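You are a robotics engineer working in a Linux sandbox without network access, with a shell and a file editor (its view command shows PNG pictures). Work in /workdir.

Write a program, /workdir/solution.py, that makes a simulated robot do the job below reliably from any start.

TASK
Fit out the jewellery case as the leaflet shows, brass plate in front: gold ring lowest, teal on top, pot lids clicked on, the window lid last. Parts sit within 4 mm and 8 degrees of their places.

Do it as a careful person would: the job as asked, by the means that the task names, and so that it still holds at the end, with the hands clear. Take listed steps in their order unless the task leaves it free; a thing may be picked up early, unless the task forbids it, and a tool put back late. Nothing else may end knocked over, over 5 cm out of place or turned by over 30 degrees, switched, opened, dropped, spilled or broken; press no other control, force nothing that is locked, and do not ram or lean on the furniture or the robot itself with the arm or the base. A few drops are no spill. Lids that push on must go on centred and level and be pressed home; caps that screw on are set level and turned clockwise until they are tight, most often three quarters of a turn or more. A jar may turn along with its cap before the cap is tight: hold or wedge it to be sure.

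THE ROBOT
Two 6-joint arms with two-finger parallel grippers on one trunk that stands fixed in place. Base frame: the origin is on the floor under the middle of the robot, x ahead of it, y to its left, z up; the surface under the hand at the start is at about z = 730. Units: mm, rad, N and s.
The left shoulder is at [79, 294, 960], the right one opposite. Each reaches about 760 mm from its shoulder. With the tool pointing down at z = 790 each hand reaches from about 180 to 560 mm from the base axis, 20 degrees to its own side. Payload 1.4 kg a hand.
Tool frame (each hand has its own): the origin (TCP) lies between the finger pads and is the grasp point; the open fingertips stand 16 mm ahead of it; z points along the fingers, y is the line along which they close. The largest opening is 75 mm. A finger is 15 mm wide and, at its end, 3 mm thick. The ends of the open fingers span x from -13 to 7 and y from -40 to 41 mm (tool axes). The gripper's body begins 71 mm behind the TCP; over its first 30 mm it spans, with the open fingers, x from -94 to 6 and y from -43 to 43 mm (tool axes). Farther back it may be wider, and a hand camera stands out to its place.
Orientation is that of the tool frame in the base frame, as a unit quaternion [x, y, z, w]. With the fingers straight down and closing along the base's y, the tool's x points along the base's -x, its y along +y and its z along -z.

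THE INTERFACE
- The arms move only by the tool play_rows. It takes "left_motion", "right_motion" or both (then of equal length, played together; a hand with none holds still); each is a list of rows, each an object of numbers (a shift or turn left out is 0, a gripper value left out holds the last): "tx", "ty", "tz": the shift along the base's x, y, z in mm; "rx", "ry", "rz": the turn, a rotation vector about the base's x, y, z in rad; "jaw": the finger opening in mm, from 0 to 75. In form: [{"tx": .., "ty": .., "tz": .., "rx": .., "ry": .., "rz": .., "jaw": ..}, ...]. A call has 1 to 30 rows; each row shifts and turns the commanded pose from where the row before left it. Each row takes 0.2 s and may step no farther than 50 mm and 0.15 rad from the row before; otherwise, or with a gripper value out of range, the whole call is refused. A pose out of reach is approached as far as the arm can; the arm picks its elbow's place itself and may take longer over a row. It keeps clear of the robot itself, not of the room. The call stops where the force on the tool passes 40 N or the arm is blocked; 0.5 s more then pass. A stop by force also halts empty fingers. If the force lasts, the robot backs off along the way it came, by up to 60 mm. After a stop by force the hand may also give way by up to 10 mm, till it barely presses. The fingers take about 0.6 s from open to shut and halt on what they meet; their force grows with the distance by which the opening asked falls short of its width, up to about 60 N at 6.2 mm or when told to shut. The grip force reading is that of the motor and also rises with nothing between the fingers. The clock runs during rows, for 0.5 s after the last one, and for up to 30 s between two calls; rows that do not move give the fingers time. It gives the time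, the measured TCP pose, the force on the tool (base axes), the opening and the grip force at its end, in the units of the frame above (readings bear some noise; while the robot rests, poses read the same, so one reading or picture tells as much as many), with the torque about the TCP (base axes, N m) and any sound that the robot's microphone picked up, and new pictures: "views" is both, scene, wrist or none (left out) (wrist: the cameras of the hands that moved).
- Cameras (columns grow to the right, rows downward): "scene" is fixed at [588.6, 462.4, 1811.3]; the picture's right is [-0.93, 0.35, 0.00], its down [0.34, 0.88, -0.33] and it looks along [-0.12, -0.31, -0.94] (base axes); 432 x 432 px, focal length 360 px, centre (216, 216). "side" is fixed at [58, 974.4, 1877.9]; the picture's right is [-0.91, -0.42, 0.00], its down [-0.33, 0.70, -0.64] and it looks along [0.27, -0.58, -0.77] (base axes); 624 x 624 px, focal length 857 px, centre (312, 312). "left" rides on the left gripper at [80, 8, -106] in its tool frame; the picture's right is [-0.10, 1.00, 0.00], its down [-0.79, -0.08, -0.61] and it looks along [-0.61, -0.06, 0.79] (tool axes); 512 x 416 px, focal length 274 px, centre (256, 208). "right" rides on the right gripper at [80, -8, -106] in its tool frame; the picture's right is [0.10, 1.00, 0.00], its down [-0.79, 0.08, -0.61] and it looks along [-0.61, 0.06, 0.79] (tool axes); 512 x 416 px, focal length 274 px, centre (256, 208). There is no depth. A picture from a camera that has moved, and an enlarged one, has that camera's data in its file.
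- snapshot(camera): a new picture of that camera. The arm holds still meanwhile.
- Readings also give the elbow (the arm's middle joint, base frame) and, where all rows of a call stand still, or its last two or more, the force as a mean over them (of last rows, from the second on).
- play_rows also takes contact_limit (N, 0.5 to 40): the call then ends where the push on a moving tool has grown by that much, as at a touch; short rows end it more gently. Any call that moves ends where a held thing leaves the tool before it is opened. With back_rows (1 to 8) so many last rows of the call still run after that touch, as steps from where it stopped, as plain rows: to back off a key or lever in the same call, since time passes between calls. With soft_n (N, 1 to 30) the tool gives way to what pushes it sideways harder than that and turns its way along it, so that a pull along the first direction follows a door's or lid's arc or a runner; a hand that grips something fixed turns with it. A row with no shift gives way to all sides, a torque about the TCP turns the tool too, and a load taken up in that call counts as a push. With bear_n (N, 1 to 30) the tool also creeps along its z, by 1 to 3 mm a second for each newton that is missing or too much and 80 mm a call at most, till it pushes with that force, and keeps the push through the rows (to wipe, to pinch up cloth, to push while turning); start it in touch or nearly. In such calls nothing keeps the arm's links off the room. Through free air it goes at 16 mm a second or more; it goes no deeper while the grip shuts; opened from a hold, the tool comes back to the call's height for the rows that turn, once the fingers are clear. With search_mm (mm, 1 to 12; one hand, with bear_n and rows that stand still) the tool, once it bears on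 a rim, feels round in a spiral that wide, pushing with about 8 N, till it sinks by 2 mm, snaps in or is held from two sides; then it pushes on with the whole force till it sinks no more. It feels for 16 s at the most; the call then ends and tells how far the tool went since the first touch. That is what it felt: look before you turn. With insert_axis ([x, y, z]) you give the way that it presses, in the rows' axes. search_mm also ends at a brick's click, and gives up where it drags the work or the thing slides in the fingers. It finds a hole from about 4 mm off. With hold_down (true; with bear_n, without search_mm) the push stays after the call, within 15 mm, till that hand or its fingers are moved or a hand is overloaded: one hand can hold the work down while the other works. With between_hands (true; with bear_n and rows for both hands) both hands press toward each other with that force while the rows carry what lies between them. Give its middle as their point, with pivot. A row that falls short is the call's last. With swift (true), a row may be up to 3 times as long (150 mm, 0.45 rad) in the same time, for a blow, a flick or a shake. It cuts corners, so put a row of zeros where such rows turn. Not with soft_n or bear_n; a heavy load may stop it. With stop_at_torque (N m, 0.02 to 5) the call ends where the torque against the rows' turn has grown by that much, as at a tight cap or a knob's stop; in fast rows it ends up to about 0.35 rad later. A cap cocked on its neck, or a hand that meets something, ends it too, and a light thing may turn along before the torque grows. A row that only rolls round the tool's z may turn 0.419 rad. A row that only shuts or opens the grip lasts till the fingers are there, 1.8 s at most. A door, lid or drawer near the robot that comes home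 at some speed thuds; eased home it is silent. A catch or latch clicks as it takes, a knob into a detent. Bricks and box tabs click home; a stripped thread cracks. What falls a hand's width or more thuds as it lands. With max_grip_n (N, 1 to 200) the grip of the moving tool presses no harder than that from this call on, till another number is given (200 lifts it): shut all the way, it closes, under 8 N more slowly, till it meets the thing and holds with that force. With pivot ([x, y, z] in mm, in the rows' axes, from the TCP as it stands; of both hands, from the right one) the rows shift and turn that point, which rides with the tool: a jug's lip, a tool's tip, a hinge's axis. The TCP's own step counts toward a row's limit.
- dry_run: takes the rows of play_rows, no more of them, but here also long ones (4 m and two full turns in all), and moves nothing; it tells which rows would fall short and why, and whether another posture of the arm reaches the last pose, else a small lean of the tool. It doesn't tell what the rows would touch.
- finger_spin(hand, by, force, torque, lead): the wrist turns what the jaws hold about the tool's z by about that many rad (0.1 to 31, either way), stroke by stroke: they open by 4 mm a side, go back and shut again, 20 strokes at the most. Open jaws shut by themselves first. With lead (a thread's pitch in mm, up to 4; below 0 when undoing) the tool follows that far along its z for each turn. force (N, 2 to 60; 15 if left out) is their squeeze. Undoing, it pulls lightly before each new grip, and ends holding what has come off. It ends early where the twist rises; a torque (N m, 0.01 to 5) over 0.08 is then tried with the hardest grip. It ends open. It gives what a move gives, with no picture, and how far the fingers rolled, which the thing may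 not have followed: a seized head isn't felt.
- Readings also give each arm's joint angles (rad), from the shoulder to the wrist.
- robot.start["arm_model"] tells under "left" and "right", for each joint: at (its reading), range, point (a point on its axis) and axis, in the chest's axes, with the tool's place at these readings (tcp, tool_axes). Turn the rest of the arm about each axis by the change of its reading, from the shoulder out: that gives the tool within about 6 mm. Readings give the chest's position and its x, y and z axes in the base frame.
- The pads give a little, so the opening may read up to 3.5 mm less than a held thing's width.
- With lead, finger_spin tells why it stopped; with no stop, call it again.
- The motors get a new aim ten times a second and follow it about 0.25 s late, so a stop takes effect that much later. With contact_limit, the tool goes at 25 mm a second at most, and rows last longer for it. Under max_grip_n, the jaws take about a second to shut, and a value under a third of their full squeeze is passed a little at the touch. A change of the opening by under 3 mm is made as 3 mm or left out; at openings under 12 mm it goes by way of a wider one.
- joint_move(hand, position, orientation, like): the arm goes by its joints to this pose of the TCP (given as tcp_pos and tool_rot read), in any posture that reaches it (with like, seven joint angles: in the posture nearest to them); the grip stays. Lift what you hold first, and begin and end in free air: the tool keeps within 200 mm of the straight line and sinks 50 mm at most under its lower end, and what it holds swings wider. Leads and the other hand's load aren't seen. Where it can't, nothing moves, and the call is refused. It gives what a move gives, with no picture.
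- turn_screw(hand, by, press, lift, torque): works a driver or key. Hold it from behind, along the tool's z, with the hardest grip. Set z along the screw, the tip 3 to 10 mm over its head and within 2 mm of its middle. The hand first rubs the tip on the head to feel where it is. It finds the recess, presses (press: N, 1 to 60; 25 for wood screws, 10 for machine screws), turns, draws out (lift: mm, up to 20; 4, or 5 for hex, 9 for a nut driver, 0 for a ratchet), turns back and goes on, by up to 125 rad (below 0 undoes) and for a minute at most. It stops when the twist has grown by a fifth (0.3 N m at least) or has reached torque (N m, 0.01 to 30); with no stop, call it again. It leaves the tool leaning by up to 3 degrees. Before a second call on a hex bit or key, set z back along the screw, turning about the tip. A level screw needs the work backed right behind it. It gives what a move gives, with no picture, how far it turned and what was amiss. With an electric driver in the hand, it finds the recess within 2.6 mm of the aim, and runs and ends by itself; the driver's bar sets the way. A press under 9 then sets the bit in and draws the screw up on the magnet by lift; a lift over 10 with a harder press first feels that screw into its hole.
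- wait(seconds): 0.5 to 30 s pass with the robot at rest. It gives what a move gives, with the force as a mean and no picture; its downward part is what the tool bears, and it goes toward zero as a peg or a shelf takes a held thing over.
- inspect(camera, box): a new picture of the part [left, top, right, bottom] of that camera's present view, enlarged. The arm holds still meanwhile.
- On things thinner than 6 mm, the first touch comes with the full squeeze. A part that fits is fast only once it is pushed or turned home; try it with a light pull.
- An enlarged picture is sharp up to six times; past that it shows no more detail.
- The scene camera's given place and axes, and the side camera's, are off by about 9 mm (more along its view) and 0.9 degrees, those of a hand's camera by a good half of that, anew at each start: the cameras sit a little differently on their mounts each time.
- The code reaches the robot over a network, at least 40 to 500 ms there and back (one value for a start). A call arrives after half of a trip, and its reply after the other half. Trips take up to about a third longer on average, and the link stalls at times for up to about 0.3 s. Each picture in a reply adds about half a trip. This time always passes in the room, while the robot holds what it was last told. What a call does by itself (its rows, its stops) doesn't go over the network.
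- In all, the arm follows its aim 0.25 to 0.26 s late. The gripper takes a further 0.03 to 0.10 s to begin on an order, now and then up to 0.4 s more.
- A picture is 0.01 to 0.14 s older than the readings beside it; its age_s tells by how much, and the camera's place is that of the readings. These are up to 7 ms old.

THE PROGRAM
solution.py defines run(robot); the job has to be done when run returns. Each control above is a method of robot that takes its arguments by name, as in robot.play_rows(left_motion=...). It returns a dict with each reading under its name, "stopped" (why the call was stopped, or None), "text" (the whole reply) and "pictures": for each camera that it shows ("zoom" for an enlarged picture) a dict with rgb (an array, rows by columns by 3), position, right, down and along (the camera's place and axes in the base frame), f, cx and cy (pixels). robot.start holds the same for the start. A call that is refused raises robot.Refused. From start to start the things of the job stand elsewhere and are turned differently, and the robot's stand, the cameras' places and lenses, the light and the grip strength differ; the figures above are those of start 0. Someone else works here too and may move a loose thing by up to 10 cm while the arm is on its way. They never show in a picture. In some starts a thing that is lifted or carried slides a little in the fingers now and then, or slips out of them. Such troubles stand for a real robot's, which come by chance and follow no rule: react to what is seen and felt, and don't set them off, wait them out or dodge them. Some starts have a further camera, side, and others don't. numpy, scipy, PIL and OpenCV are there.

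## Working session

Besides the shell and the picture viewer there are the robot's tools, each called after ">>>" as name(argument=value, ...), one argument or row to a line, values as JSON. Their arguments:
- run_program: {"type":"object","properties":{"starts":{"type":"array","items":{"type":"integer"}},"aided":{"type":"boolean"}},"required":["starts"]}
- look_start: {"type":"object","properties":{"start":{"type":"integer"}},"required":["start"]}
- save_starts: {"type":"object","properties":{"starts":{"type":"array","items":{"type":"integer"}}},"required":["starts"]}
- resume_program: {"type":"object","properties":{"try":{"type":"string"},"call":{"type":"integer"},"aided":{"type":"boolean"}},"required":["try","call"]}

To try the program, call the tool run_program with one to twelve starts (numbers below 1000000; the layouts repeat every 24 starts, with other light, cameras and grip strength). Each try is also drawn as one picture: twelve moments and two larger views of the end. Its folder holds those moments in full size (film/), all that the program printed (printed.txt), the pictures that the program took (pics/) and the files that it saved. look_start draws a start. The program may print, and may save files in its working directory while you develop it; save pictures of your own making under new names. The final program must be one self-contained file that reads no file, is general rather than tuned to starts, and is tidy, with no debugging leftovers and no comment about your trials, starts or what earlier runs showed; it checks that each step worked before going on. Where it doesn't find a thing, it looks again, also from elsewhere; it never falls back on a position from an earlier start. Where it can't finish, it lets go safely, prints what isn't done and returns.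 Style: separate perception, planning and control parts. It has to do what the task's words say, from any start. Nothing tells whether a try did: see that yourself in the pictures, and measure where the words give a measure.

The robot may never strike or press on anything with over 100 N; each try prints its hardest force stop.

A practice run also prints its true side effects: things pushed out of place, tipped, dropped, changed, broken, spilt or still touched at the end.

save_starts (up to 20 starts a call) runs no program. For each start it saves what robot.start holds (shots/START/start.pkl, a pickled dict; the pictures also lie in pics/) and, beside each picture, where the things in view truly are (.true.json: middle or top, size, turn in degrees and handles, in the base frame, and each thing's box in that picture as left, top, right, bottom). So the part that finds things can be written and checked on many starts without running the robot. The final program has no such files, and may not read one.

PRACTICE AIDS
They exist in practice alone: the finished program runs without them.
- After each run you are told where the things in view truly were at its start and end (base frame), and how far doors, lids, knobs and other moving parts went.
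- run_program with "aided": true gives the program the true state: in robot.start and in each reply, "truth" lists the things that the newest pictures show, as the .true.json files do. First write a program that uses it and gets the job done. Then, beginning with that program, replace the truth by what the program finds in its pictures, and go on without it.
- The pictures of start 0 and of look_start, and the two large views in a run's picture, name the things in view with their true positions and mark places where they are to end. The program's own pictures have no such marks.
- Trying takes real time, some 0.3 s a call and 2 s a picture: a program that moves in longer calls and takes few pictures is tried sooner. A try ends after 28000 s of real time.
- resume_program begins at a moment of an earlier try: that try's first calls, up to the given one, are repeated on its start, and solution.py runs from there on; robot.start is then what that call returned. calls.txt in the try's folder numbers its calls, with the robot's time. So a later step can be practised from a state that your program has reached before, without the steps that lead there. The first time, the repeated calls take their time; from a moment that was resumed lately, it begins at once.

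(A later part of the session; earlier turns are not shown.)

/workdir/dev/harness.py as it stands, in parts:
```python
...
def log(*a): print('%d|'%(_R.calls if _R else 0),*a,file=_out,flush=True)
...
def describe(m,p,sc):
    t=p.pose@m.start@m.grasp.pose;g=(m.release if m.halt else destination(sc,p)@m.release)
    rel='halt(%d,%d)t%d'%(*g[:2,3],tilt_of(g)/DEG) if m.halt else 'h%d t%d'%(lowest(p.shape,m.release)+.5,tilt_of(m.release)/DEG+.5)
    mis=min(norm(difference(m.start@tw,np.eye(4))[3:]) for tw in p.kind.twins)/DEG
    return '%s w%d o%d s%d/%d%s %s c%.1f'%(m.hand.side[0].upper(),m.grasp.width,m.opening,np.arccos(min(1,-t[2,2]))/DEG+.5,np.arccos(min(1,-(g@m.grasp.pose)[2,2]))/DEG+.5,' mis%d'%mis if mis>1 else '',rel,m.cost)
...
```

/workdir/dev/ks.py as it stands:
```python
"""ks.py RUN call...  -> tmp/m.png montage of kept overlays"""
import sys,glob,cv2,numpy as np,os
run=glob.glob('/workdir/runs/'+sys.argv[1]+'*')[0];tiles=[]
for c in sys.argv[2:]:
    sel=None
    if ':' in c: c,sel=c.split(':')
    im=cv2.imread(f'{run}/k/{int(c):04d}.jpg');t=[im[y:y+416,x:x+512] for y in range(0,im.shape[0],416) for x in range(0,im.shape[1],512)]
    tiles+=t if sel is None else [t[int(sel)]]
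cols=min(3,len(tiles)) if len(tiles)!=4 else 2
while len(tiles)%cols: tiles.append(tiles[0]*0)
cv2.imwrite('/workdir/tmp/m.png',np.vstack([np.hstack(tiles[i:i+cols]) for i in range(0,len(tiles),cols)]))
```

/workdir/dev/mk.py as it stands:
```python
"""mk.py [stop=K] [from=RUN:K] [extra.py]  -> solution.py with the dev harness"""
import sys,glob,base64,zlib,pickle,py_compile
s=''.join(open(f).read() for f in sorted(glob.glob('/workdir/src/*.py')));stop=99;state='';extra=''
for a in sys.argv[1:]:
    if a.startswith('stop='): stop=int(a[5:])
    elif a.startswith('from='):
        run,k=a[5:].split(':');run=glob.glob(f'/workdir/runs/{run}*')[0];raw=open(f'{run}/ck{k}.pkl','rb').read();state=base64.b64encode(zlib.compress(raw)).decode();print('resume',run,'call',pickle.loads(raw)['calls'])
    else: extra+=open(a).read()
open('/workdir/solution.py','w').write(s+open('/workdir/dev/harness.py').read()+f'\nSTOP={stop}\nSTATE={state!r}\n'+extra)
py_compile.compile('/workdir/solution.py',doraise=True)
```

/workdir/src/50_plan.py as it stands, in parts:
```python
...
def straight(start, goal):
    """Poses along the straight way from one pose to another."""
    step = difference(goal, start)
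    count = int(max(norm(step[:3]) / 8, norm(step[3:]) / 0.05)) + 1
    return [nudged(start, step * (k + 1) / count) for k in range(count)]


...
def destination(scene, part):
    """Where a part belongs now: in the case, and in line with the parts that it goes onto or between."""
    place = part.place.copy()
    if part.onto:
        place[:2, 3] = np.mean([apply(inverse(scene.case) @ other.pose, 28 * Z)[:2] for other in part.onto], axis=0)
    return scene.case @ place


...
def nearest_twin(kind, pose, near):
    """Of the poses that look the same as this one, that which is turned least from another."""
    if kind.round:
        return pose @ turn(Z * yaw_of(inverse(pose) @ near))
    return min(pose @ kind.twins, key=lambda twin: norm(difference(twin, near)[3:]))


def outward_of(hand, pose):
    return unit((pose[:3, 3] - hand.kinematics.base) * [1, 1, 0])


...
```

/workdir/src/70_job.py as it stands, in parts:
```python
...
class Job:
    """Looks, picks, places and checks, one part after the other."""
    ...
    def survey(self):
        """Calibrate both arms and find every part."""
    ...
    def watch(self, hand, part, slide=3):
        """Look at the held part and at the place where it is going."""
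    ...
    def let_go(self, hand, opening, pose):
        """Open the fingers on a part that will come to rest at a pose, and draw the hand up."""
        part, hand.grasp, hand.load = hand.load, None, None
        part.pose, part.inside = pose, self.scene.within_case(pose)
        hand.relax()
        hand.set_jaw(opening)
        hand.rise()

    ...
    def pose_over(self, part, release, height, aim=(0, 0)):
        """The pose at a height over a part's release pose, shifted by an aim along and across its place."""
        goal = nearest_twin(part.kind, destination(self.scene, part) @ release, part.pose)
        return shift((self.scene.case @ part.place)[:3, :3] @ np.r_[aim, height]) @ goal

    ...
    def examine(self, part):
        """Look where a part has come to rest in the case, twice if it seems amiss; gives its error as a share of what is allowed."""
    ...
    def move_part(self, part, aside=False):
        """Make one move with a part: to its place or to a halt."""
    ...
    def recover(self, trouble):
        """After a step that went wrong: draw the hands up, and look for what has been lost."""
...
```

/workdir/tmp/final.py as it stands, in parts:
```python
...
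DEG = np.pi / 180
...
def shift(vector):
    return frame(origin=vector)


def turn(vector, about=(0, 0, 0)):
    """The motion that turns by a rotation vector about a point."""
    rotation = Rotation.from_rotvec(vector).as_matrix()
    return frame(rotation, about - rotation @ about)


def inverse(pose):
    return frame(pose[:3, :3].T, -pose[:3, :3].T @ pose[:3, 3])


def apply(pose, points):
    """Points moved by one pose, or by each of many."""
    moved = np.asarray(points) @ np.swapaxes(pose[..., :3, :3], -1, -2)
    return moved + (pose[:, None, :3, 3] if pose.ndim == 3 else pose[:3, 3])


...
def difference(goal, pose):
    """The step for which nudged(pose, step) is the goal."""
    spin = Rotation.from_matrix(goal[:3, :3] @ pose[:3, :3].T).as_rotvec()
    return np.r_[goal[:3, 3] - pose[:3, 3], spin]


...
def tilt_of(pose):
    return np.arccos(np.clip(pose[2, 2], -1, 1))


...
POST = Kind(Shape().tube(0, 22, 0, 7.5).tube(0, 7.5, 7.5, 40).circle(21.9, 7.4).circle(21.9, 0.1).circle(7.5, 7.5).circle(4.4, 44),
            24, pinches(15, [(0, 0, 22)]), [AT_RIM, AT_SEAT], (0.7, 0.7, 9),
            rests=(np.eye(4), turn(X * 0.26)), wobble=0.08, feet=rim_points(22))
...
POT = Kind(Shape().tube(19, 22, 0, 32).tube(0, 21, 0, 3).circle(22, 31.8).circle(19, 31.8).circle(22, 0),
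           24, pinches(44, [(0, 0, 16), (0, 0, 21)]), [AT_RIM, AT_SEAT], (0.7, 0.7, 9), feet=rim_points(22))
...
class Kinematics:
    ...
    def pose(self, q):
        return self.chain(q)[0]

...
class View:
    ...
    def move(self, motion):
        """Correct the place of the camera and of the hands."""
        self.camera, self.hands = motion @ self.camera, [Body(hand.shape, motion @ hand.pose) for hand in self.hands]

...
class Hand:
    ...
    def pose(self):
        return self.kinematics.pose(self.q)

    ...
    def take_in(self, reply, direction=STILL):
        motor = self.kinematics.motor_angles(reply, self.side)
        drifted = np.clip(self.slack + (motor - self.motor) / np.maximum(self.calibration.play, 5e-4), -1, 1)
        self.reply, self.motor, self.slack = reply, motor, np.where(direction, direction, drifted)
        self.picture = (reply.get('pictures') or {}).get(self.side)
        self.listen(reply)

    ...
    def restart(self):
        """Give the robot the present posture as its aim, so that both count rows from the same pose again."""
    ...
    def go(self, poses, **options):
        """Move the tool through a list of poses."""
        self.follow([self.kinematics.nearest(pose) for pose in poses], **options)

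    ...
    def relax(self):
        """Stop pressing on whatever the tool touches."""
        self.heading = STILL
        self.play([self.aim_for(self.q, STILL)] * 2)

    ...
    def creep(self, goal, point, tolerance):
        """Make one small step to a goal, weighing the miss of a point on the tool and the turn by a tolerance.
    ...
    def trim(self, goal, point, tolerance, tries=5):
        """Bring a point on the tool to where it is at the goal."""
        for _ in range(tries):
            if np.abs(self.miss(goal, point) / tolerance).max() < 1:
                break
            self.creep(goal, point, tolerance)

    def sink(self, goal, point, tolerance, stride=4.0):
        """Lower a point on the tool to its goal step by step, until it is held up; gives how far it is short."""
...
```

```bash
cd /workdir && grep -e plan -e examine -e TROUBLE -e GATE -e '===' -e TEXT -e 'gap .* of' -e swung -e pressed -e ' load' runs/034_start111/out.txt | awk '/=== 4/{p=1} p' | cut -c1-150
```

```text
291| === 4 ring roll  sim 612 real 1131 cpu 95
291|  plan ring roll R w71 o75 s28/48 halt(293,302)t12 c11.7
304|   gap 69.9 of 71 27.1
307|   load 72 94 [ 0.4  0.2 -0.4 -2.0 37.5  8.1] gap 69.9
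319|  plan ring roll L w21 o41 s8/14 h0 t13 c1.5
322|  plan ring roll L w21 o41 s13/14 h0 t13 c1.5
331|   gap 20.3 of 21 28.6
335|   load 46 199 [ 2.2 -0.6 -3.3 37.0 29.7 -3.9] gap 20.0
338|   load 52 199 [-0.4 -0.3 -0.1 19.2 14.4 -9.7] gap 20.0
346|   load 51 205 [ -0.3  -0.3   0.0   7.1 -19.7   5.3] gap 20.0
346|   GATE ring roll 50 try 0 to 37.2: 35.5 35.5 [ -0.9  -4.0  35.5   2.3 -25.8 -12.4]
361|   load 50 116 [-3.3 -0.1  1.1 -2.3 46.0  7.2] gap 20.0
361|   GATE ring roll 34 try 0 to 3.2: 7.3 7.3 [ 4.1 -2.5  7.3 -7.8 20.0  6.2]
367|   load 51 198 [ 4.7  0.2 -0.3 -4.1 19.1 -0.5] gap 20.0
382|   load 48 112 [-5.9 -0.1  0.6 -0.7 -6.3  1.0] gap 20.0
382|   GATE ring roll 34 try 1 to 3.2: 8.2 8.2 [ 6.0 -2.4  8.2 11.2 -1.9  0.8]
388|   load 50 197 [ 6.8  0.1  0.1 -4.1 70.1  7.4] gap 20.0
401|   load 49 107 [-1.8  0.0  0.6 -4.2 -1.9  3.4] gap 20.0
401|   GATE ring roll 34 try 2 to 3.2: 8.5 8.5 [ 3.3 -3.3  8.5  4.4  3.3 -1.8]
407|   load 50 200 [ 2.2  0.0 -0.4  2.3 17.6 -1.4] gap 20.0
422|   load 52 106 [ -2.1  -0.1   0.2   0.3 -32.4  -1.1] gap 20.0
422|   GATE ring roll 34 try 3 to 3.2: 8.4 8.4 [ 3.1 -3.5  8.4  6.2 -5.4 -8.3]
426|   load 49 199 [ 2.0  0.1 -0.3 -1.2 30.0  3.7] gap 20.0
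444|   load 51 112 [-1.2 -0.1 -0.9  3.4 13.5 -7.1] gap 20.0
444|   GATE ring roll 34 try 4 to 3.2: 5.2 5.2 [  4.3  -3.0   5.2 -14.0  59.3  11.0]
456|   load 51 97 [-0.2  0.0 -1.2  0.5 53.4 -1.0] gap 20.0
456|   GATE ring roll 0 try 0 to -1.0: 5.7 5.7 [ 3.2 -1.2  5.7  4.3 30.3  9.5]
461|   load 49 98 [-0.5 -0.0  0.2 -1.2 45.1  2.0] gap 20.0
469|   load 50 97 [ 0.2  0.0  0.0 -1.1  9.2 -0.8] gap 20.0
469|   GATE ring roll 0 try 1 to -1.0: 7.8 7.8 [  6.7  -0.0   7.8   0.7 -24.3   3.3]
475|   load 49 99 [ 0.2 -0.0 -0.1 -0.5  6.3  1.0] gap 20.0
483|   load 48 99 [ 0.1  0.0  0.0 -0.7  8.0  0.3] gap 20.0
483|   GATE ring roll 0 try 2 to -1.0: 7.3 7.3 [  6.3   0.2   7.3  11.7 -11.8   6.7]
483| TROUBLE the ring roll does not go in
487|   load 37 186 [ 2.9  0.1 -0.0 -5.3 44.2  3.0] gap 20.0
493|   load 42 197 [ -0.8   0.2  -1.1  -6.4 -50.2  -2.6] gap 20.0
503|   load 49 191 [  4.1   0.4  -0.9 -12.8  58.3  16.1] gap 20.0
503|   GATE ring roll 50 try 0 to 37.2: 40.1 40.1 [-8.0 -2.7 40.1  7.5 18.8  3.6]
516|   load 50 94 [ -1.8   0.1   0.6  -3.3 -13.1  -1.0] gap 20.0
516|   GATE ring roll 34 try 0 to 3.2: 5.4 5.4 [ 4.5 -3.7  5.4 -1.6 13.0  4.3]
524|   load 53 97 [ -1.1   0.0   0.1  -1.3 -15.2  -0.3] gap 20.0
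524|   GATE ring roll 0 try 0 to -1.0: 7.0 7.0 [  3.7   0.5   7.0   1.0 -42.1  -3.0]
530|   load 51 94 [-1.5 -0.0  0.6 -0.6  6.5 -1.7] gap 20.0
539|   load 49 91 [-1.5 -0.0  0.6  0.5  1.7 -1.5] gap 20.0
539|   GATE ring roll 0 try 1 to -1.0: 7.4 7.4 [  6.2   0.3   7.4  12.8 -46.1  10.3]
545|   load 50 97 [-0.4 -0.0  0.2  1.0  6.2 -1.1] gap 20.0
554|   load 44 81 [-1.5 -0.1  1.2 -0.9 22.5  5.4] gap 20.0
554|   GATE ring roll 0 try 2 to -1.0: 7.7 7.7 [  8.8   0.2   7.7  16.5 -33.0  16.1]
554| TROUBLE the ring roll does not go in
557|   load 40 84 [  8.7  -0.1  -1.6  -0.6 149.0  15.5] gap 20.0
557|  replan ring roll L w21 o41 s28/38 h0 t13 c5.7
559|   load 36 175 [ -0.9   0.2   0.9  -2.4   8.3 -26.7] gap 20.0
562|   load 36 172 [ 0.1  0.0 -0.3 -1.8  2.7 -0.3] gap 20.0
569|   load 39 189 [  0.7   0.2  -2.3  -2.7 -60.6  11.6] gap 20.0
569|   GATE ring roll 50 try 0 to 37.2: 38.6 38.6 [ -1.9  -4.7  38.6  17.0 -42.6 -20.8]
584|   load 41 84 [-2.5 -0.0  2.7 -0.6  4.8  1.4] gap 20.0
584|   GATE ring roll 34 try 0 to 3.2: 8.0 8.0 [ 5.3 -3.2  8.0 -8.9 10.1 11.1]
590|   load 48 192 [   1.1    0.1   -3.4   -0.2 -104.4   -2.2] gap 20.0
605|   load 47 95 [-2.2  0.0  1.7 -3.2 18.5  7.6] gap 20.0
605|   GATE ring roll 34 try 1 to 3.2: 6.6 6.6 [ 5.5 -3.4  6.6  2.3 28.3  1.6]
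611|   load 44 196 [ 2.3 -0.0 -1.6  3.4 -6.4 -8.2] gap 20.0
```

```bash
cd /workdir && python3 dev/ks.py 034_start111 346:1 361:1 367:1 382:1 469:1 554:1; awk -F'|' '$1>=346 && $1<=384' runs/034_start111/out.txt | cut -c1-150
```

```text
346|   case 62 1302 [ 0.5 -0.4 -0.9 -0.6 -9.1  4.8]
346|   load 51 205 [ -0.3  -0.3   0.0   7.1 -19.7   5.3] gap 20.0
346|   GATE ring roll 50 try 0 to 37.2: 35.5 35.5 [ -0.9  -4.0  35.5   2.3 -25.8 -12.4]
346|   line up [ 1.3  0.5  1.8 -2.3 25.8 12.4]
349|    trim 2 [ 1.4  0.0 -0.1  4.8 30.6  5.9]
350|    sink 29.2 [  2.0   0.1   0.4   6.4  28.4   5.6] 1.2
351|    sink 26.2 [ 0.8  0.1 -1.5  6.4 28.7 11.5] 3.0
352|    sink 20.5 [-0.8 -0.9  1.1  9.7 32.2  3.7] 1.8
353|    sink 17.8 [ 0.2 -0.3 -1.8 12.2 28.2 -0.9] 1.9
354|    sink 11.5 [ 1.1 -0.1  1.8 13.5 20.3  1.9] 2.5
355|    sink 7.1 [ 0.9 -0.1 -0.0 13.4 18.7  1.8] 2.4
356|    sink 3.3 [ 0.7  0.0 -0.8 14.2 16.8  7.3] 4.7
357|    sink 3.0 [ 0.8 -0.1 -3.0 14.0 15.7  9.2] 4.5
358|    sink 2.9 [ 0.6 -0.8 -2.9 11.3 17.3  4.8] 5.3
359|    sink 2.4 [ 0.9 -0.8 -2.4 11.4 16.4  3.9] 6.5
361|   case 62 1174 [-1.3  0.1 -1.6 -2.7  9.8 -3.6]
361|   load 50 116 [-3.3 -0.1  1.1 -2.3 46.0  7.2] gap 20.0
361|   GATE ring roll 34 try 0 to 3.2: 7.3 7.3 [ 4.1 -2.5  7.3 -7.8 20.0  6.2]
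361|   line up [ -3.4  -0.9  31.9   7.8 -20.0  -6.2]
365|    trim 2 [-1.1  0.2 -0.2 -7.8  5.5  0.9]
367|   case 59 1277 [-1.2 -0.1  2.5  3.1 -0.5  0.1]
367|   load 51 198 [ 4.7  0.2 -0.3 -4.1 19.1 -0.5] gap 20.0
367|   line up [  2.3  -0.2   1.2  -7.6 -13.1  -5.8]
370|    trim 2 [-0.0  0.0  0.4 -8.0 -4.1 -1.9]
371|    sink 31.0 [-1.0  0.2 -1.9 -7.1  8.1 -1.8] -0.9
372|    sink 27.4 [-0.7  0.3 -0.9 -6.8 11.9 -1.6] -1.2
373|    sink 23.3 [ 0.4  1.7 -0.4 -7.2  6.5  1.6] 2.8
374|    sink 16.3 [  0.1   0.8   2.4 -12.0   2.0   4.9] 2.3
375|    sink 13.0 [  0.3   0.2  -1.2 -15.1   2.9  -3.7] 2.5
376|    sink 7.8 [ -0.2   0.2   0.7 -15.6   1.2  -2.7] 2.0
377|    sink 3.2 [ -0.2  -0.0   0.1 -16.7  -2.5   1.5] 1.8
378|    sink 2.9 [ -0.5  -0.2  -2.9 -18.1  -1.5   1.5] 3.4
379|    sink 2.4 [ -0.4  -0.4  -2.4 -14.0  -1.6   0.0] 5.5
380|    sink 2.0 [-0.4 -0.8 -2.0 -7.2 -1.6 -2.7] 7.6
382|   case 54 1175 [ 1.0 -0.2 -2.2 -2.7 -2.2 -0.6]
382|   load 48 112 [-5.9 -0.1  0.6 -0.7 -6.3  1.0] gap 20.0
382|   GATE ring roll 34 try 1 to 3.2: 8.2 8.2 [ 6.0 -2.4  8.2 11.2 -1.9  0.8]
382|   line up [ -5.4  -1.1  31.0 -11.2   1.9  -0.8]
```

View /workdir/tmp/m.png

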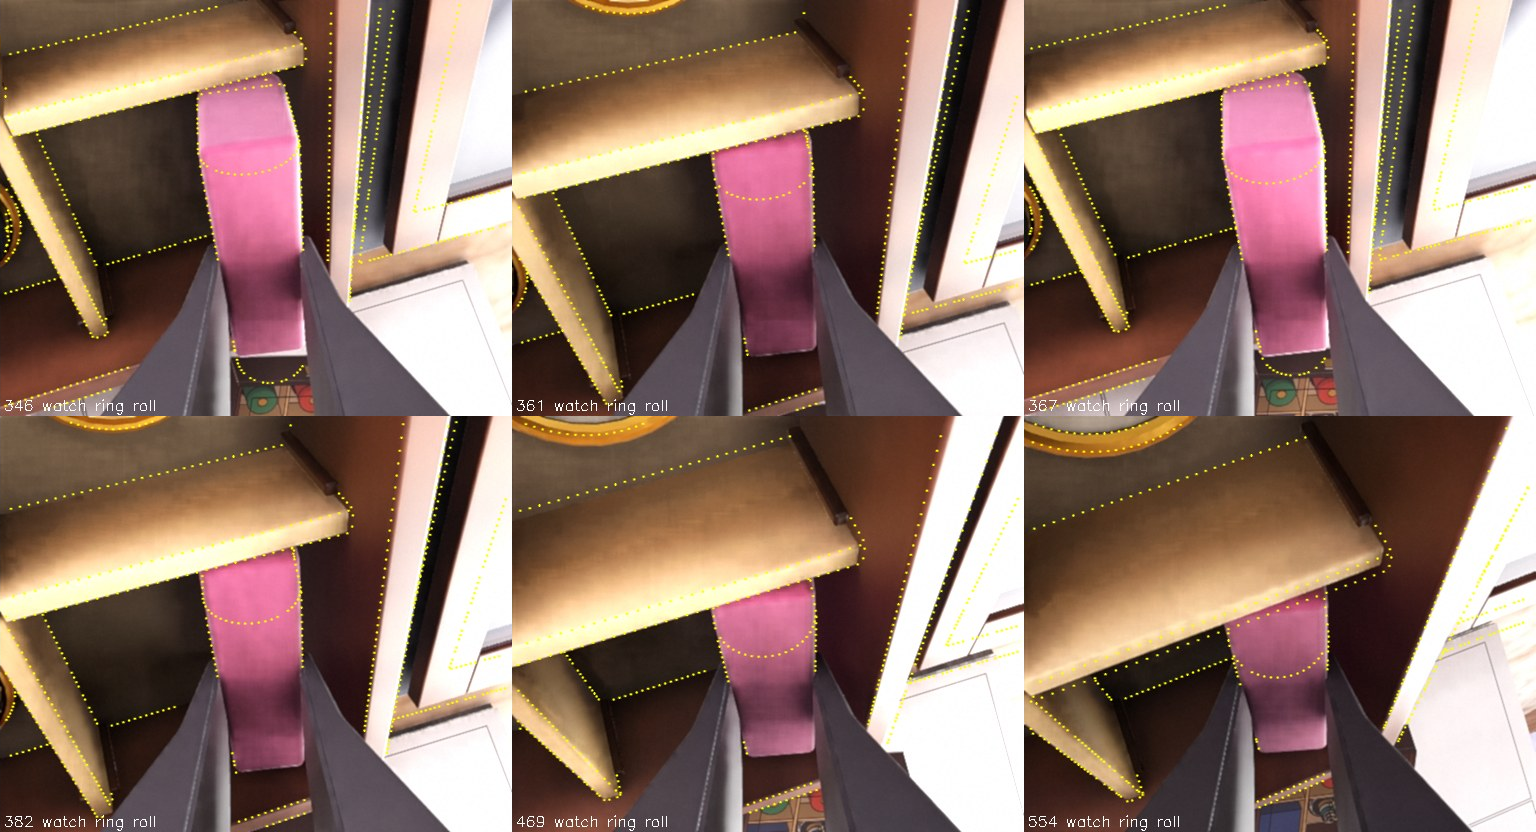

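```bash
cd /workdir && cat exp/e17.py; sed -n 40,48p runs/015_start0/out.txt | cut -c1-200; sed -n 45,119p src/00_base.py
```

```text
def experiment(job):
    job.survey()
    sc=job.scene
    for part in sc.parts:
        if part.kind in (POT,POT_LID,WINDOW_LID):
            checkpoint(job,part);job.fit_in(part)
    for hand in list(job.busy): job.park(hand)
left_ft_torque: [0.02, -0.1,
at d [ 0.4  0.5  0.1  2.8 -2.6  0.6] lag [ -7.1  22.1 -19.2 -23.3 -13.9 -11.8] F [-5.9  1.4  2.2] [-0.3  1.2 -0.6] 180.8 None
h3 err [ 2.3 -0.0  3.0 -7.8  1.5  4.0] [ 0.8  0.6 -0.6 -1.1 -4.7 -1.9]
 | []
bear d [-0.4  0.2 -5.6  6.7  4.5  2.6] lag [ -4.5   3.2 -17.7 -13.3 -10.0  -7.8] F [-8.4  1.8 12.7] [-0.8  0.7 -0.5] 189.5 None
 | []
after d [-0.3  0.2 -5.7  6.9  5.9  2.6] lag [ -4.5   1.6 -15.5 -15.3  -9.9  -7.8] F [-8.8  1.8 14.8] [-1.0  0.6 -0.4] 191.0 None
h4 err [ -1.6  40.6  33.5 -86.7  -2.4  -0.4] [  1.8  -0.3 -18.5   1.0 -12.7  -0.7]
jm d [-10.5   9.4  61.8  -0.0 -24.4  -2.9] lag [  8.1 -22.5 -22.5  39.2  17.1  11.8] F [-0.5 -0.6 -4.0] [ 0.4 -0.9  0.6] 194.3 None
    pose = np.eye(4)
    pose[:3, :3], pose[:3, 3] = rotation, origin
    return pose


def shift(vector):
    return frame(origin=vector)


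def turn(vector, about=(0, 0, 0)):
    """The motion that turns by a rotation vector about a point."""
    rotation = Rotation.from_rotvec(vector).as_matrix()
    return frame(rotation, about - rotation @ about)


def inverse(pose):
    return frame(pose[:3, :3].T, -pose[:3, :3].T @ pose[:3, 3])


def apply(pose, points):
    """Points moved by one pose, or by each of many."""
    moved = np.asarray(points) @ np.swapaxes(pose[..., :3, :3], -1, -2)
    return moved + (pose[:, None, :3, 3] if pose.ndim == 3 else pose[:3, 3])


def nudged(pose, step):
    """The pose shifted by step[:3] and turned about its own origin by step[3:]."""
    return shift(step[:3]) @ turn(step[3:], pose[:3, 3]) @ pose


def difference(goal, pose):
    """The step for which nudged(pose, step) is the goal."""
    spin = Rotation.from_matrix(goal[:3, :3] @ pose[:3, :3].T).as_rotvec()
    return np.r_[goal[:3, 3] - pose[:3, 3], spin]


def unit(vectors):
    return vectors / (norm(vectors, axis=-1, keepdims=True) + 1e-12)


def largest(vectors):
    """The largest component of each vector; much faster than max() on so short an axis."""
    return reduce(np.maximum, np.moveaxis(vectors, -1, 0))


def wrap(angle, period=2 * np.pi):
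    return (angle + period / 2) % period - period / 2


def yaw_of(pose):
    return np.arctan2(pose[1, 0] - pose[0, 1], pose[0, 0] + pose[1, 1])


def tilt_of(pose):
    return np.arccos(np.clip(pose[2, 2], -1, 1))


def standing(x, y, z, yaw=0.0):
    return shift([x, y, z]) @ turn(Z * yaw)


def tool_axes(yaw, lean, side=0.0):
    """The tool pointing down, tipped outward toward the direction yaw, and then sideways."""
    return turn(Z * yaw) @ turn(-Y * lean) @ turn(X * side) @ turn(Y * np.pi)


def grid(*axes):
    return np.stack(np.meshgrid(*axes, indexing='ij'), -1).reshape(-1, len(axes))


def span(half, step):
    """Evenly spaced values from -half to half that include zero."""
    count = int(half / step + 1e-6)
    return np.arange(-count, count + 1) * step
```

```bash
cd /workdir && cat > exp/e18.py <<'EOF'
PARTCAP=900;TIMECAP=1500
_rng=np.random.default_rng(int(time.time()*1e3)%100000);_mode=['A']
_insert=Job.insert
def insert(self,part,move):
    hand,kind=move.hand,part.kind
    if kind not in (POT,POST): return _insert(self,part,move)
    a=_rng.uniform(0,6.3);off=shift(2*np.array([np.cos(a),np.sin(a),0]))
    def seat(): return off@self.pose_over(part,np.eye(4),0)
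    out=outward_of(hand,seat())
    log('MODE',_mode[0],part.name,'offset',off[:2,3]@np.c_[out[:2],np.cross(Z,out)[:2]],describe(move,part,self.scene))
    tol=np.array([1,1,1,.025,.025,.1])
    def show(tag): 
        d=difference(hand.pose@inverse(hand.grasp.pose),self.pose_over(part,np.eye(4),0));log('  ',tag,'out %.1f lat %.1f z %.1f'%(d[:3]@out,d[:3]@np.cross(Z,out),d[2]),d[3:]/DEG,hand.force)
    if _mode[0]=='A':
        hand.go(straight(hand.pose,shift(40*Z)@seat()@hand.grasp.pose),speed=10)
        self.watch(hand,part)
        hand.sink(shift(4.5*Z)@seat()@hand.grasp.pose,hand.foot,tol,8);hand.relax();show('before')
        t=_R.time
        r=hand.robot.play_rows(**{hand.side+'_motion':[{}]*6},bear_n=8,search_mm=5,insert_axis=[0,0,-1])
        hand.partner.take_in(r);hand.take_in(r);show('after %.0fs'%(_R.time-t))
        hand.restart();show('restart')
    else:
        def tipped(o,h):
            s=seat();return shift(o*out+h*Z)@turn(-np.cross(Z,out)*10*DEG,s[:3,3]-22*out)@s@hand.grasp.pose
        hand.go(straight(hand.pose,tipped(4,36)),speed=10)
        self.watch(hand,part)
        edge=apply(inverse(tipped(0,0)),seat()[:3,3]-22*out)
        hand.sink(tipped(4,5),edge,tol,8);show('low')
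        hand.trim(tipped(4,4),edge,tol,2);show('trim')
        hand.sink(tipped(4,-3.5),edge,tol,3.5);show('down')
        for o in (0,-4):
            hand.creep(tipped(o,-1.5),edge,tol);show('drag')
    self.let_go(hand,move.parting,nearest_twin(kind,destination(self.scene,part),part.pose))
Job.insert=insert
def experiment(job):
    job.survey()
    sc=job.scene;k=int(_rng.integers(2))
    pots=[p for p in sc.parts if p.kind is POT]+[p for p in sc.parts if p.kind is POST]
    for part in pots*3:
        _mode[0]='AB'[k%2];k+=1
        if part is pots[-1]: k+=1
        try:
            job.move_part(part)
            while not part.inside: job.move_part(part)
            e=job.examine(part);d=difference(part.pose,nearest_twin(part.kind,sc.case@part.place,part.pose))
            log('RESULT',_mode[0],part.name,d[:3],'tilt %.1f'%(tilt_of(part.pose)/DEG))
        except Trouble as t: log('TROUBLE',t);job.recover(t)
EOF
python3 dev/mk.py exp/e18.py
```

```text
(no output)
```

>>> run_program(
  starts=[107,109,115,112,48,118],
)

```text
start 107: the program ran to its end; ended at 892 s after 396 calls; force stops 0; side effects: case pot pearl is still touched; picture: runs/035_start107/film.png
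truly, at the start (base frame, mm): walnut jewellery case middle [436.0, 227.0, 764.0], turned -90.0 degrees; long divider middle [326.0, 507.0, 758.0], turned -90.0 degrees; short divider middle [286.0, 507.0, 758.0], turned -90.0 degrees; short divider middle [246.0, 507.0, 758.0], turned -90.0 degrees; pink ring roll middle [475.0, 6.0, 754.0], turned 13.0 degrees; pink ring roll middle [300.0, -202.0, 754.0], turned -121.0 degrees; pink ring roll middle [535.0, -86.0, 754.0], turned -82.0 degrees; blue watch pillow middle [574.0, -154.0, 752.0], turned -99.0 degrees; black ring post middle [282.0, 335.0, 758.0], turned 108.0 degrees; gold band ring middle [277.0, 187.0, 740.0], turned -90.0 degrees; silver band ring middle [277.0, 127.0, 740.0], turned -90.0 degrees; teal band ring middle [277.0, 247.0, 740.0], turned -90.0 degrees; white earring pot middle [399.0, -31.0, 752.0], turned -122.0 degrees; red earring pot middle [380.0, -144.0, 752.0], turned -67.0 degrees; green earring pot middle [382.0, 49.0, 752.0], turned 116.0 degrees; window lid middle [461.0, 507.0, 755.0], turned -90.0 degrees
truly, at the end (base frame, mm): walnut jewellery case middle [443.0, 225.0, 764.0], turned -90.0 degrees; long divider middle [327.0, 506.0, 758.0], turned -90.0 degrees; short divider middle [287.0, 506.0, 758.0], turned -90.0 degrees; short divider middle [247.0, 506.0, 758.0], turned -90.0 degrees; pink ring roll middle [475.0, 6.0, 754.0], turned 13.0 degrees; pink ring roll middle [300.0, -203.0, 754.0], turned -121.0 degrees; pink ring roll middle [535.0, -86.0, 754.0], turned -82.0 degrees; blue watch pillow middle [575.0, -154.0, 752.0], turned -98.0 degrees; black ring post middle [485.0, 225.0, 766.0], turned 110.0 degrees; gold band ring middle [277.0, 186.0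, 740.0], turned -90.0 degrees; silver band ring middle [277.0, 126.0, 740.0], turned -90.0 degrees; teal band ring middle [277.0, 246.0, 740.0], turned -90.0 degrees; white earring pot middle [404.0, 301.0, 760.0], turned -121.0 degrees; red earring pot middle [404.0, 225.0, 758.0], turned -34.0 degrees; green earring pot middle [405.0, 147.0, 761.0], turned -122.0 degrees; window lid middle [462.0, 507.0, 755.0], turned -90.0 degrees
dev stop

start 109: the program ran to its end; ended at 38 s after 8 calls; force stops 0; side effects: none; picture: runs/035_start109/film.png
truly, at the start (base frame, mm): walnut jewellery case middle [593.0, 123.0, 764.0], turned -88.0 degrees; long divider middle [476.0, 400.0, 758.0], turned -88.0 degrees; short divider middle [436.0, 399.0, 758.0], turned -88.0 degrees; short divider middle [396.0, 398.0, 758.0], turned -88.0 degrees; pink ring roll middle [380.0, -253.0, 754.0], turned -87.0 degrees; pink ring roll middle [619.0, -357.0, 740.0], turned -90.0 degrees; pink ring roll middle [667.0, -61.0, 754.0], turned -53.0 degrees; blue watch pillow middle [631.0, -243.0, 754.0], turned -135.0 degrees; black ring post middle [365.0, 214.0, 757.0], turned 144.0 degrees; gold band ring middle [435.0, 79.0, 740.0], turned -88.0 degrees; silver band ring middle [446.0, 18.0, 740.0], turned -122.0 degrees; teal band ring middle [433.0, 139.0, 740.0], turned -88.0 degrees; white earring pot middle [556.0, -153.0, 752.0], turned -88.0 degrees; red earring pot middle [558.0, -238.0, 752.0], turned -88.0 degrees; green earring pot middle [572.0, -59.0, 752.0], turned 106.0 degrees; window lid middle [611.0, 404.0, 755.0], turned -88.0 degrees
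truly, at the end (base frame, mm): walnut jewellery case middle [548.0, 151.0, 764.0], turned -89.0 degrees; long divider middle [476.0, 400.0, 758.0], turned -88.0 degrees; short divider middle [436.0, 399.0, 758.0], turned -88.0 degrees; short divider middle [396.0, 398.0, 758.0], turned -88.0 degrees; pink ring roll middle [380.0, -253.0, 754.0], turned -87.0 degrees; pink ring roll middle [619.0, -357.0, 740.0], turned -90.0 degrees; pink ring roll middle [667.0, -61.0, 754.0], turned -53.0 degrees; blue watch pillow middle [631.0, -243.0, 754.0], turned -135.0 degrees; black ring post middle [365.0, 214.0, 757.0], turned 144.0 degrees; gold band ring middle [435.0, 79.0, 740.0], turned -88.0 degrees; silver band ring middle [446.0, 18.0, 740.0], turned -122.0 degrees; teal band ring middle [433.0, 139.0, 740.0], turned -88.0 degrees; white earring pot middle [556.0, -153.0, 752.0], turned -88.0 degrees; red earring pot middle [558.0, -238.0, 752.0], turned -88.0 degrees; green earring pot middle [572.0, -59.0, 752.0], turned 106.0 degrees; window lid middle [611.0, 404.0, 755.0], turned -88.0 degrees
 -150)], 150)
    ~~~~~~~~~~~~~~^^^^^^^^^^^^^^^^^^^^^^^^^^^^^^^^^^^^^^^^^^^^^^^^^^^^^^^^^^^^^^^^^^^^^^^^
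  File "solution.py", line 1934, in calibrate
    raise Trouble(f'the {hand.side} camera did not see the case often enough')
<run_path>.Trouble: the left camera did not see the case often enough

start 115: the program ran to its end; ended at 908 s after 414 calls; force stops 0; side effects: none; picture: runs/035_start115/film.png
truly, at the start (base frame, mm): walnut jewellery case middle [604.0, 118.0, 764.0], turned -90.0 degrees; long divider middle [497.0, 399.0, 758.0], turned -90.0 degrees; short divider middle [457.0, 399.0, 758.0], turned -90.0 degrees; short divider middle [417.0, 399.0, 758.0], turned -90.0 degrees; pink ring roll middle [671.0, -116.0, 754.0], turned -68.0 degrees; pink ring roll middle [519.0, -323.0, 754.0], turned -68.0 degrees; pink ring roll middle [731.0, -192.0, 753.0], turned -41.0 degrees; blue watch pillow middle [629.0, -280.0, 754.0], turned -54.0 degrees; black ring post middle [393.0, 269.0, 758.0], turned -160.0 degrees; gold band ring middle [444.0, 79.0, 740.0], turned -90.0 degrees; silver band ring middle [444.0, 19.0, 740.0], turned -90.0 degrees; teal band ring middle [432.0, 136.0, 740.0], turned 93.0 degrees; white earring pot middle [542.0, -139.0, 752.0], turned 50.0 degrees; red earring pot middle [557.0, -242.0, 752.0], turned -90.0 degrees; green earring pot middle [541.0, -54.0, 752.0], turned -68.0 degrees; window lid middle [632.0, 398.0, 755.0], turned -90.0 degrees
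truly, at the end (base frame, mm): walnut jewellery case middle [603.0, 117.0, 764.0], turned -90.0 degrees; long divider middle [497.0, 399.0, 758.0], turned -90.0 degrees; short divider middle [457.0, 399.0, 758.0], turned -90.0 degrees; short divider middle [417.0, 399.0, 758.0], turned -90.0 degrees; pink ring roll middle [671.0, -116.0, 754.0], turned -68.0 degrees; pink ring roll middle [520.0, -323.0, 754.0], turned -68.0 degrees; pink ring roll middle [732.0, -192.0, 753.0], turned -39.0 degrees; blue watch pillow middle [629.0, -280.0, 754.0], turned -54.0 degrees; black ring post middle [659.0, 110.0, 768.0], turned -165.0 degrees; gold band ring middle [445.0, 79.0, 740.0], turned -90.0 degrees; silver band ring middle [444.0, 19.0, 740.0], turned -90.0 degrees; teal band ring middle [432.0, 136.0, 740.0], turned 93.0 degrees; white earring pot middle [570.0, 192.0, 762.0], turned -148.0 degrees; red earring pot middle [567.0, 115.0, 761.0], turned -13.0 degrees; green earring pot middle [582.0, 35.0, 762.0], turned 34.0 degrees; window lid middle [632.0, 398.0, 755.0], turned -90.0 degrees
dev stop

start 112: the program ran to its end; ended at 913 s after 430 calls; force stops 0; side effects: case post is still touched; picture: runs/035_start112/film.png
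truly, at the start (base frame, mm): walnut jewellery case middle [444.0, 68.0, 764.0], turned -90.0 degrees; long divider middle [333.0, 347.0, 758.0], turned -90.0 degrees; short divider middle [293.0, 347.0, 758.0], turned -90.0 degrees; short divider middle [253.0, 347.0, 758.0], turned -90.0 degrees; pink ring roll middle [518.0, -336.0, 754.0], turned 70.0 degrees; pink ring roll middle [525.0, -122.0, 754.0], turned -82.0 degrees; pink ring roll middle [632.0, -205.0, 748.0], turned -33.0 degrees; blue watch pillow middle [502.0, -243.0, 754.0], turned 160.0 degrees; black ring post middle [306.0, 175.0, 758.0], turned -179.0 degrees; gold band ring middle [285.0, 27.0, 740.0], turned -90.0 degrees; silver band ring middle [285.0, -33.0, 740.0], turned -90.0 degrees; teal band ring middle [285.0, 87.0, 740.0], turned -90.0 degrees; white earring pot middle [402.0, -207.0, 752.0], turned -90.0 degrees; red earring pot middle [417.0, -310.0, 752.0], turned -24.0 degrees; green earring pot middle [401.0, -122.0, 752.0], turned -90.0 degrees; window lid middle [468.0, 348.0, 755.0], turned -90.0 degrees
truly, at the end (base frame, mm): walnut jewellery case middle [444.0, 68.0, 764.0], turned -90.0 degrees; long divider middle [333.0, 347.0, 758.0], turned -90.0 degrees; short divider middle [293.0, 347.0, 758.0], turned -90.0 degrees; short divider middle [253.0, 347.0, 758.0], turned -90.0 degrees; pink ring roll middle [518.0, -336.0, 754.0], turned 70.0 degrees; pink ring roll middle [525.0, -123.0, 754.0], turned -82.0 degrees; pink ring roll middle [632.0, -205.0, 748.0], turned -33.0 degrees; blue watch pillow middle [502.0, -243.0, 754.0], turned 160.0 degrees; black ring post middle [487.0, 68.0, 765.0], turned 177.0 degrees; gold band ring middle [285.0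, 27.0, 740.0], turned -90.0 degrees; silver band ring middle [286.0, -33.0, 740.0], turned -90.0 degrees; teal band ring middle [285.0, 87.0, 740.0], turned -90.0 degrees; white earring pot middle [406.0, 144.0, 758.0], turned -90.0 degrees; red earring pot middle [409.0, 63.0, 762.0], turned 6.0 degrees; green earring pot middle [405.0, -9.0, 758.0], turned -75.0 degrees; window lid middle [468.0, 348.0, 755.0], turned -90.0 degrees
dev stop

start 48: the program ran to its end; ended at 909 s after 387 calls; force stops 0; side effects: case pot coral is still touched; picture: runs/035_start48/film.png
truly, at the start (base frame, mm): walnut jewellery case middle [539.0, 170.0, 764.0], turned -89.0 degrees; long divider middle [425.0, 448.0, 758.0], turned -89.0 degrees; short divider middle [385.0, 447.0, 758.0], turned -89.0 degrees; short divider middle [345.0, 447.0, 758.0], turned -89.0 degrees; pink ring roll middle [424.0, -281.0, 754.0], turned 137.0 degrees; pink ring roll middle [612.0, -25.0, 754.0], turned 148.0 degrees; pink ring roll middle [592.0, -152.0, 754.0], turned -84.0 degrees; blue watch pillow middle [335.0, -99.0, 754.0], turned -171.0 degrees; black ring post middle [336.0, 305.0, 758.0], turned -35.0 degrees; gold band ring middle [388.0, 141.0, 740.0], turned 149.0 degrees; silver band ring middle [381.0, 67.0, 740.0], turned -89.0 degrees; teal band ring middle [392.0, 197.0, 740.0], turned 89.0 degrees; white earring pot middle [499.0, -106.0, 752.0], turned -89.0 degrees; red earring pot middle [513.0, -181.0, 752.0], turned 179.0 degrees; green earring pot middle [498.0, -21.0, 752.0], turned -89.0 degrees; window lid middle [560.0, 450.0, 755.0], turned -89.0 degrees
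truly, at the end (base frame, mm): walnut jewellery case middle [539.0, 170.0, 764.0], turned -89.0 degrees; long divider middle [425.0, 448.0, 758.0], turned -89.0 degrees; short divider middle [385.0, 447.0, 758.0], turned -89.0 degrees; short divider middle [345.0, 447.0, 758.0], turned -89.0 degrees; pink ring roll middle [424.0, -281.0, 754.0], turned 137.0 degrees; pink ring roll middle [612.0, -25.0, 754.0], turned 148.0 degrees; pink ring roll middle [592.0, -152.0, 754.0], turned -84.0 degrees; blue watch pillow middle [335.0, -100.0, 754.0], turned -171.0 degrees; black ring post middle [593.0, 166.0, 768.0], turned -38.0 degrees; gold band ring middle [388.0, 141.0, 740.0], turned 149.0 degrees; silver band ring middle [381.0, 67.0, 740.0], turned -89.0 degrees; teal band ring middle [392.0, 197.0, 740.0], turned 89.0 degrees; white earring pot middle [500.0, 246.0, 761.0], turned -164.0 degrees; red earring pot middle [500.0, 170.0, 828.0], turned 2.0 degrees; green earring pot middle [502.0, 93.0, 758.0], turned -44.0 degrees; window lid middle [560.0, 450.0, 755.0], turned -89.0 degrees
dev stop

start 118: the program ran to its end; ended at 958 s after 394 calls; force stops 0; side effects: none; picture: runs/035_start118/film.png
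truly, at the start (base frame, mm): walnut jewellery case middle [593.0, 125.0, 764.0], turned -89.0 degrees; long divider middle [480.0, 404.0, 758.0], turned -89.0 degrees; short divider middle [440.0, 403.0, 758.0], turned -89.0 degrees; short divider middle [400.0, 403.0, 758.0], turned -89.0 degrees; pink ring roll middle [651.0, -54.0, 754.0], turned -86.0 degrees; pink ring roll middle [410.0, -239.0, 754.0], turned 6.0 degrees; pink ring roll middle [709.0, -156.0, 754.0], turned 73.0 degrees; blue watch pillow middle [383.0, -62.0, 754.0], turned -119.0 degrees; black ring post middle [409.0, 266.0, 758.0], turned 106.0 degrees; gold band ring middle [434.0, 83.0, 740.0], turned -89.0 degrees; silver band ring middle [435.0, 23.0, 740.0], turned -89.0 degrees; teal band ring middle [434.0, 143.0, 740.0], turned -89.0 degrees; white earring pot middle [567.0, -156.0, 752.0], turned 62.0 degrees; red earring pot middle [547.0, -252.0, 752.0], turned -86.0 degrees; green earring pot middle [551.0, -66.0, 752.0], turned -89.0 degrees; window lid middle [615.0, 405.0, 755.0], turned -89.0 degrees
truly, at the end (base frame, mm): walnut jewellery case middle [593.0, 124.0, 764.0], turned -89.0 degrees; long divider middle [480.0, 403.0, 758.0], turned -89.0 degrees; short divider middle [440.0, 403.0, 758.0], turned -89.0 degrees; short divider middle [400.0, 403.0, 758.0], turned -89.0 degrees; pink ring roll middle [651.0, -54.0, 754.0], turned -86.0 degrees; pink ring roll middle [410.0, -239.0, 754.0], turned 6.0 degrees; pink ring roll middle [709.0, -156.0, 754.0], turned 73.0 degrees; blue watch pillow middle [383.0, -62.0, 754.0], turned -119.0 degrees; black ring post middle [648.0, 116.0, 768.0], turned 93.0 degrees; gold band ring middle [434.0, 83.0,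 740.0], turned -89.0 degrees; silver band ring middle [435.0, 23.0, 740.0], turned -89.0 degrees; teal band ring middle [434.0, 143.0, 740.0], turned -89.0 degrees; white earring pot middle [555.0, 200.0, 761.0], turned 1.0 degrees; red earring pot middle [557.0, 122.0, 761.0], turned -55.0 degrees; green earring pot middle [556.0, 48.0, 758.0], turned 1.0 degrees; window lid middle [615.0, 405.0, 755.0], turned -89.0 degrees
dev stop
```

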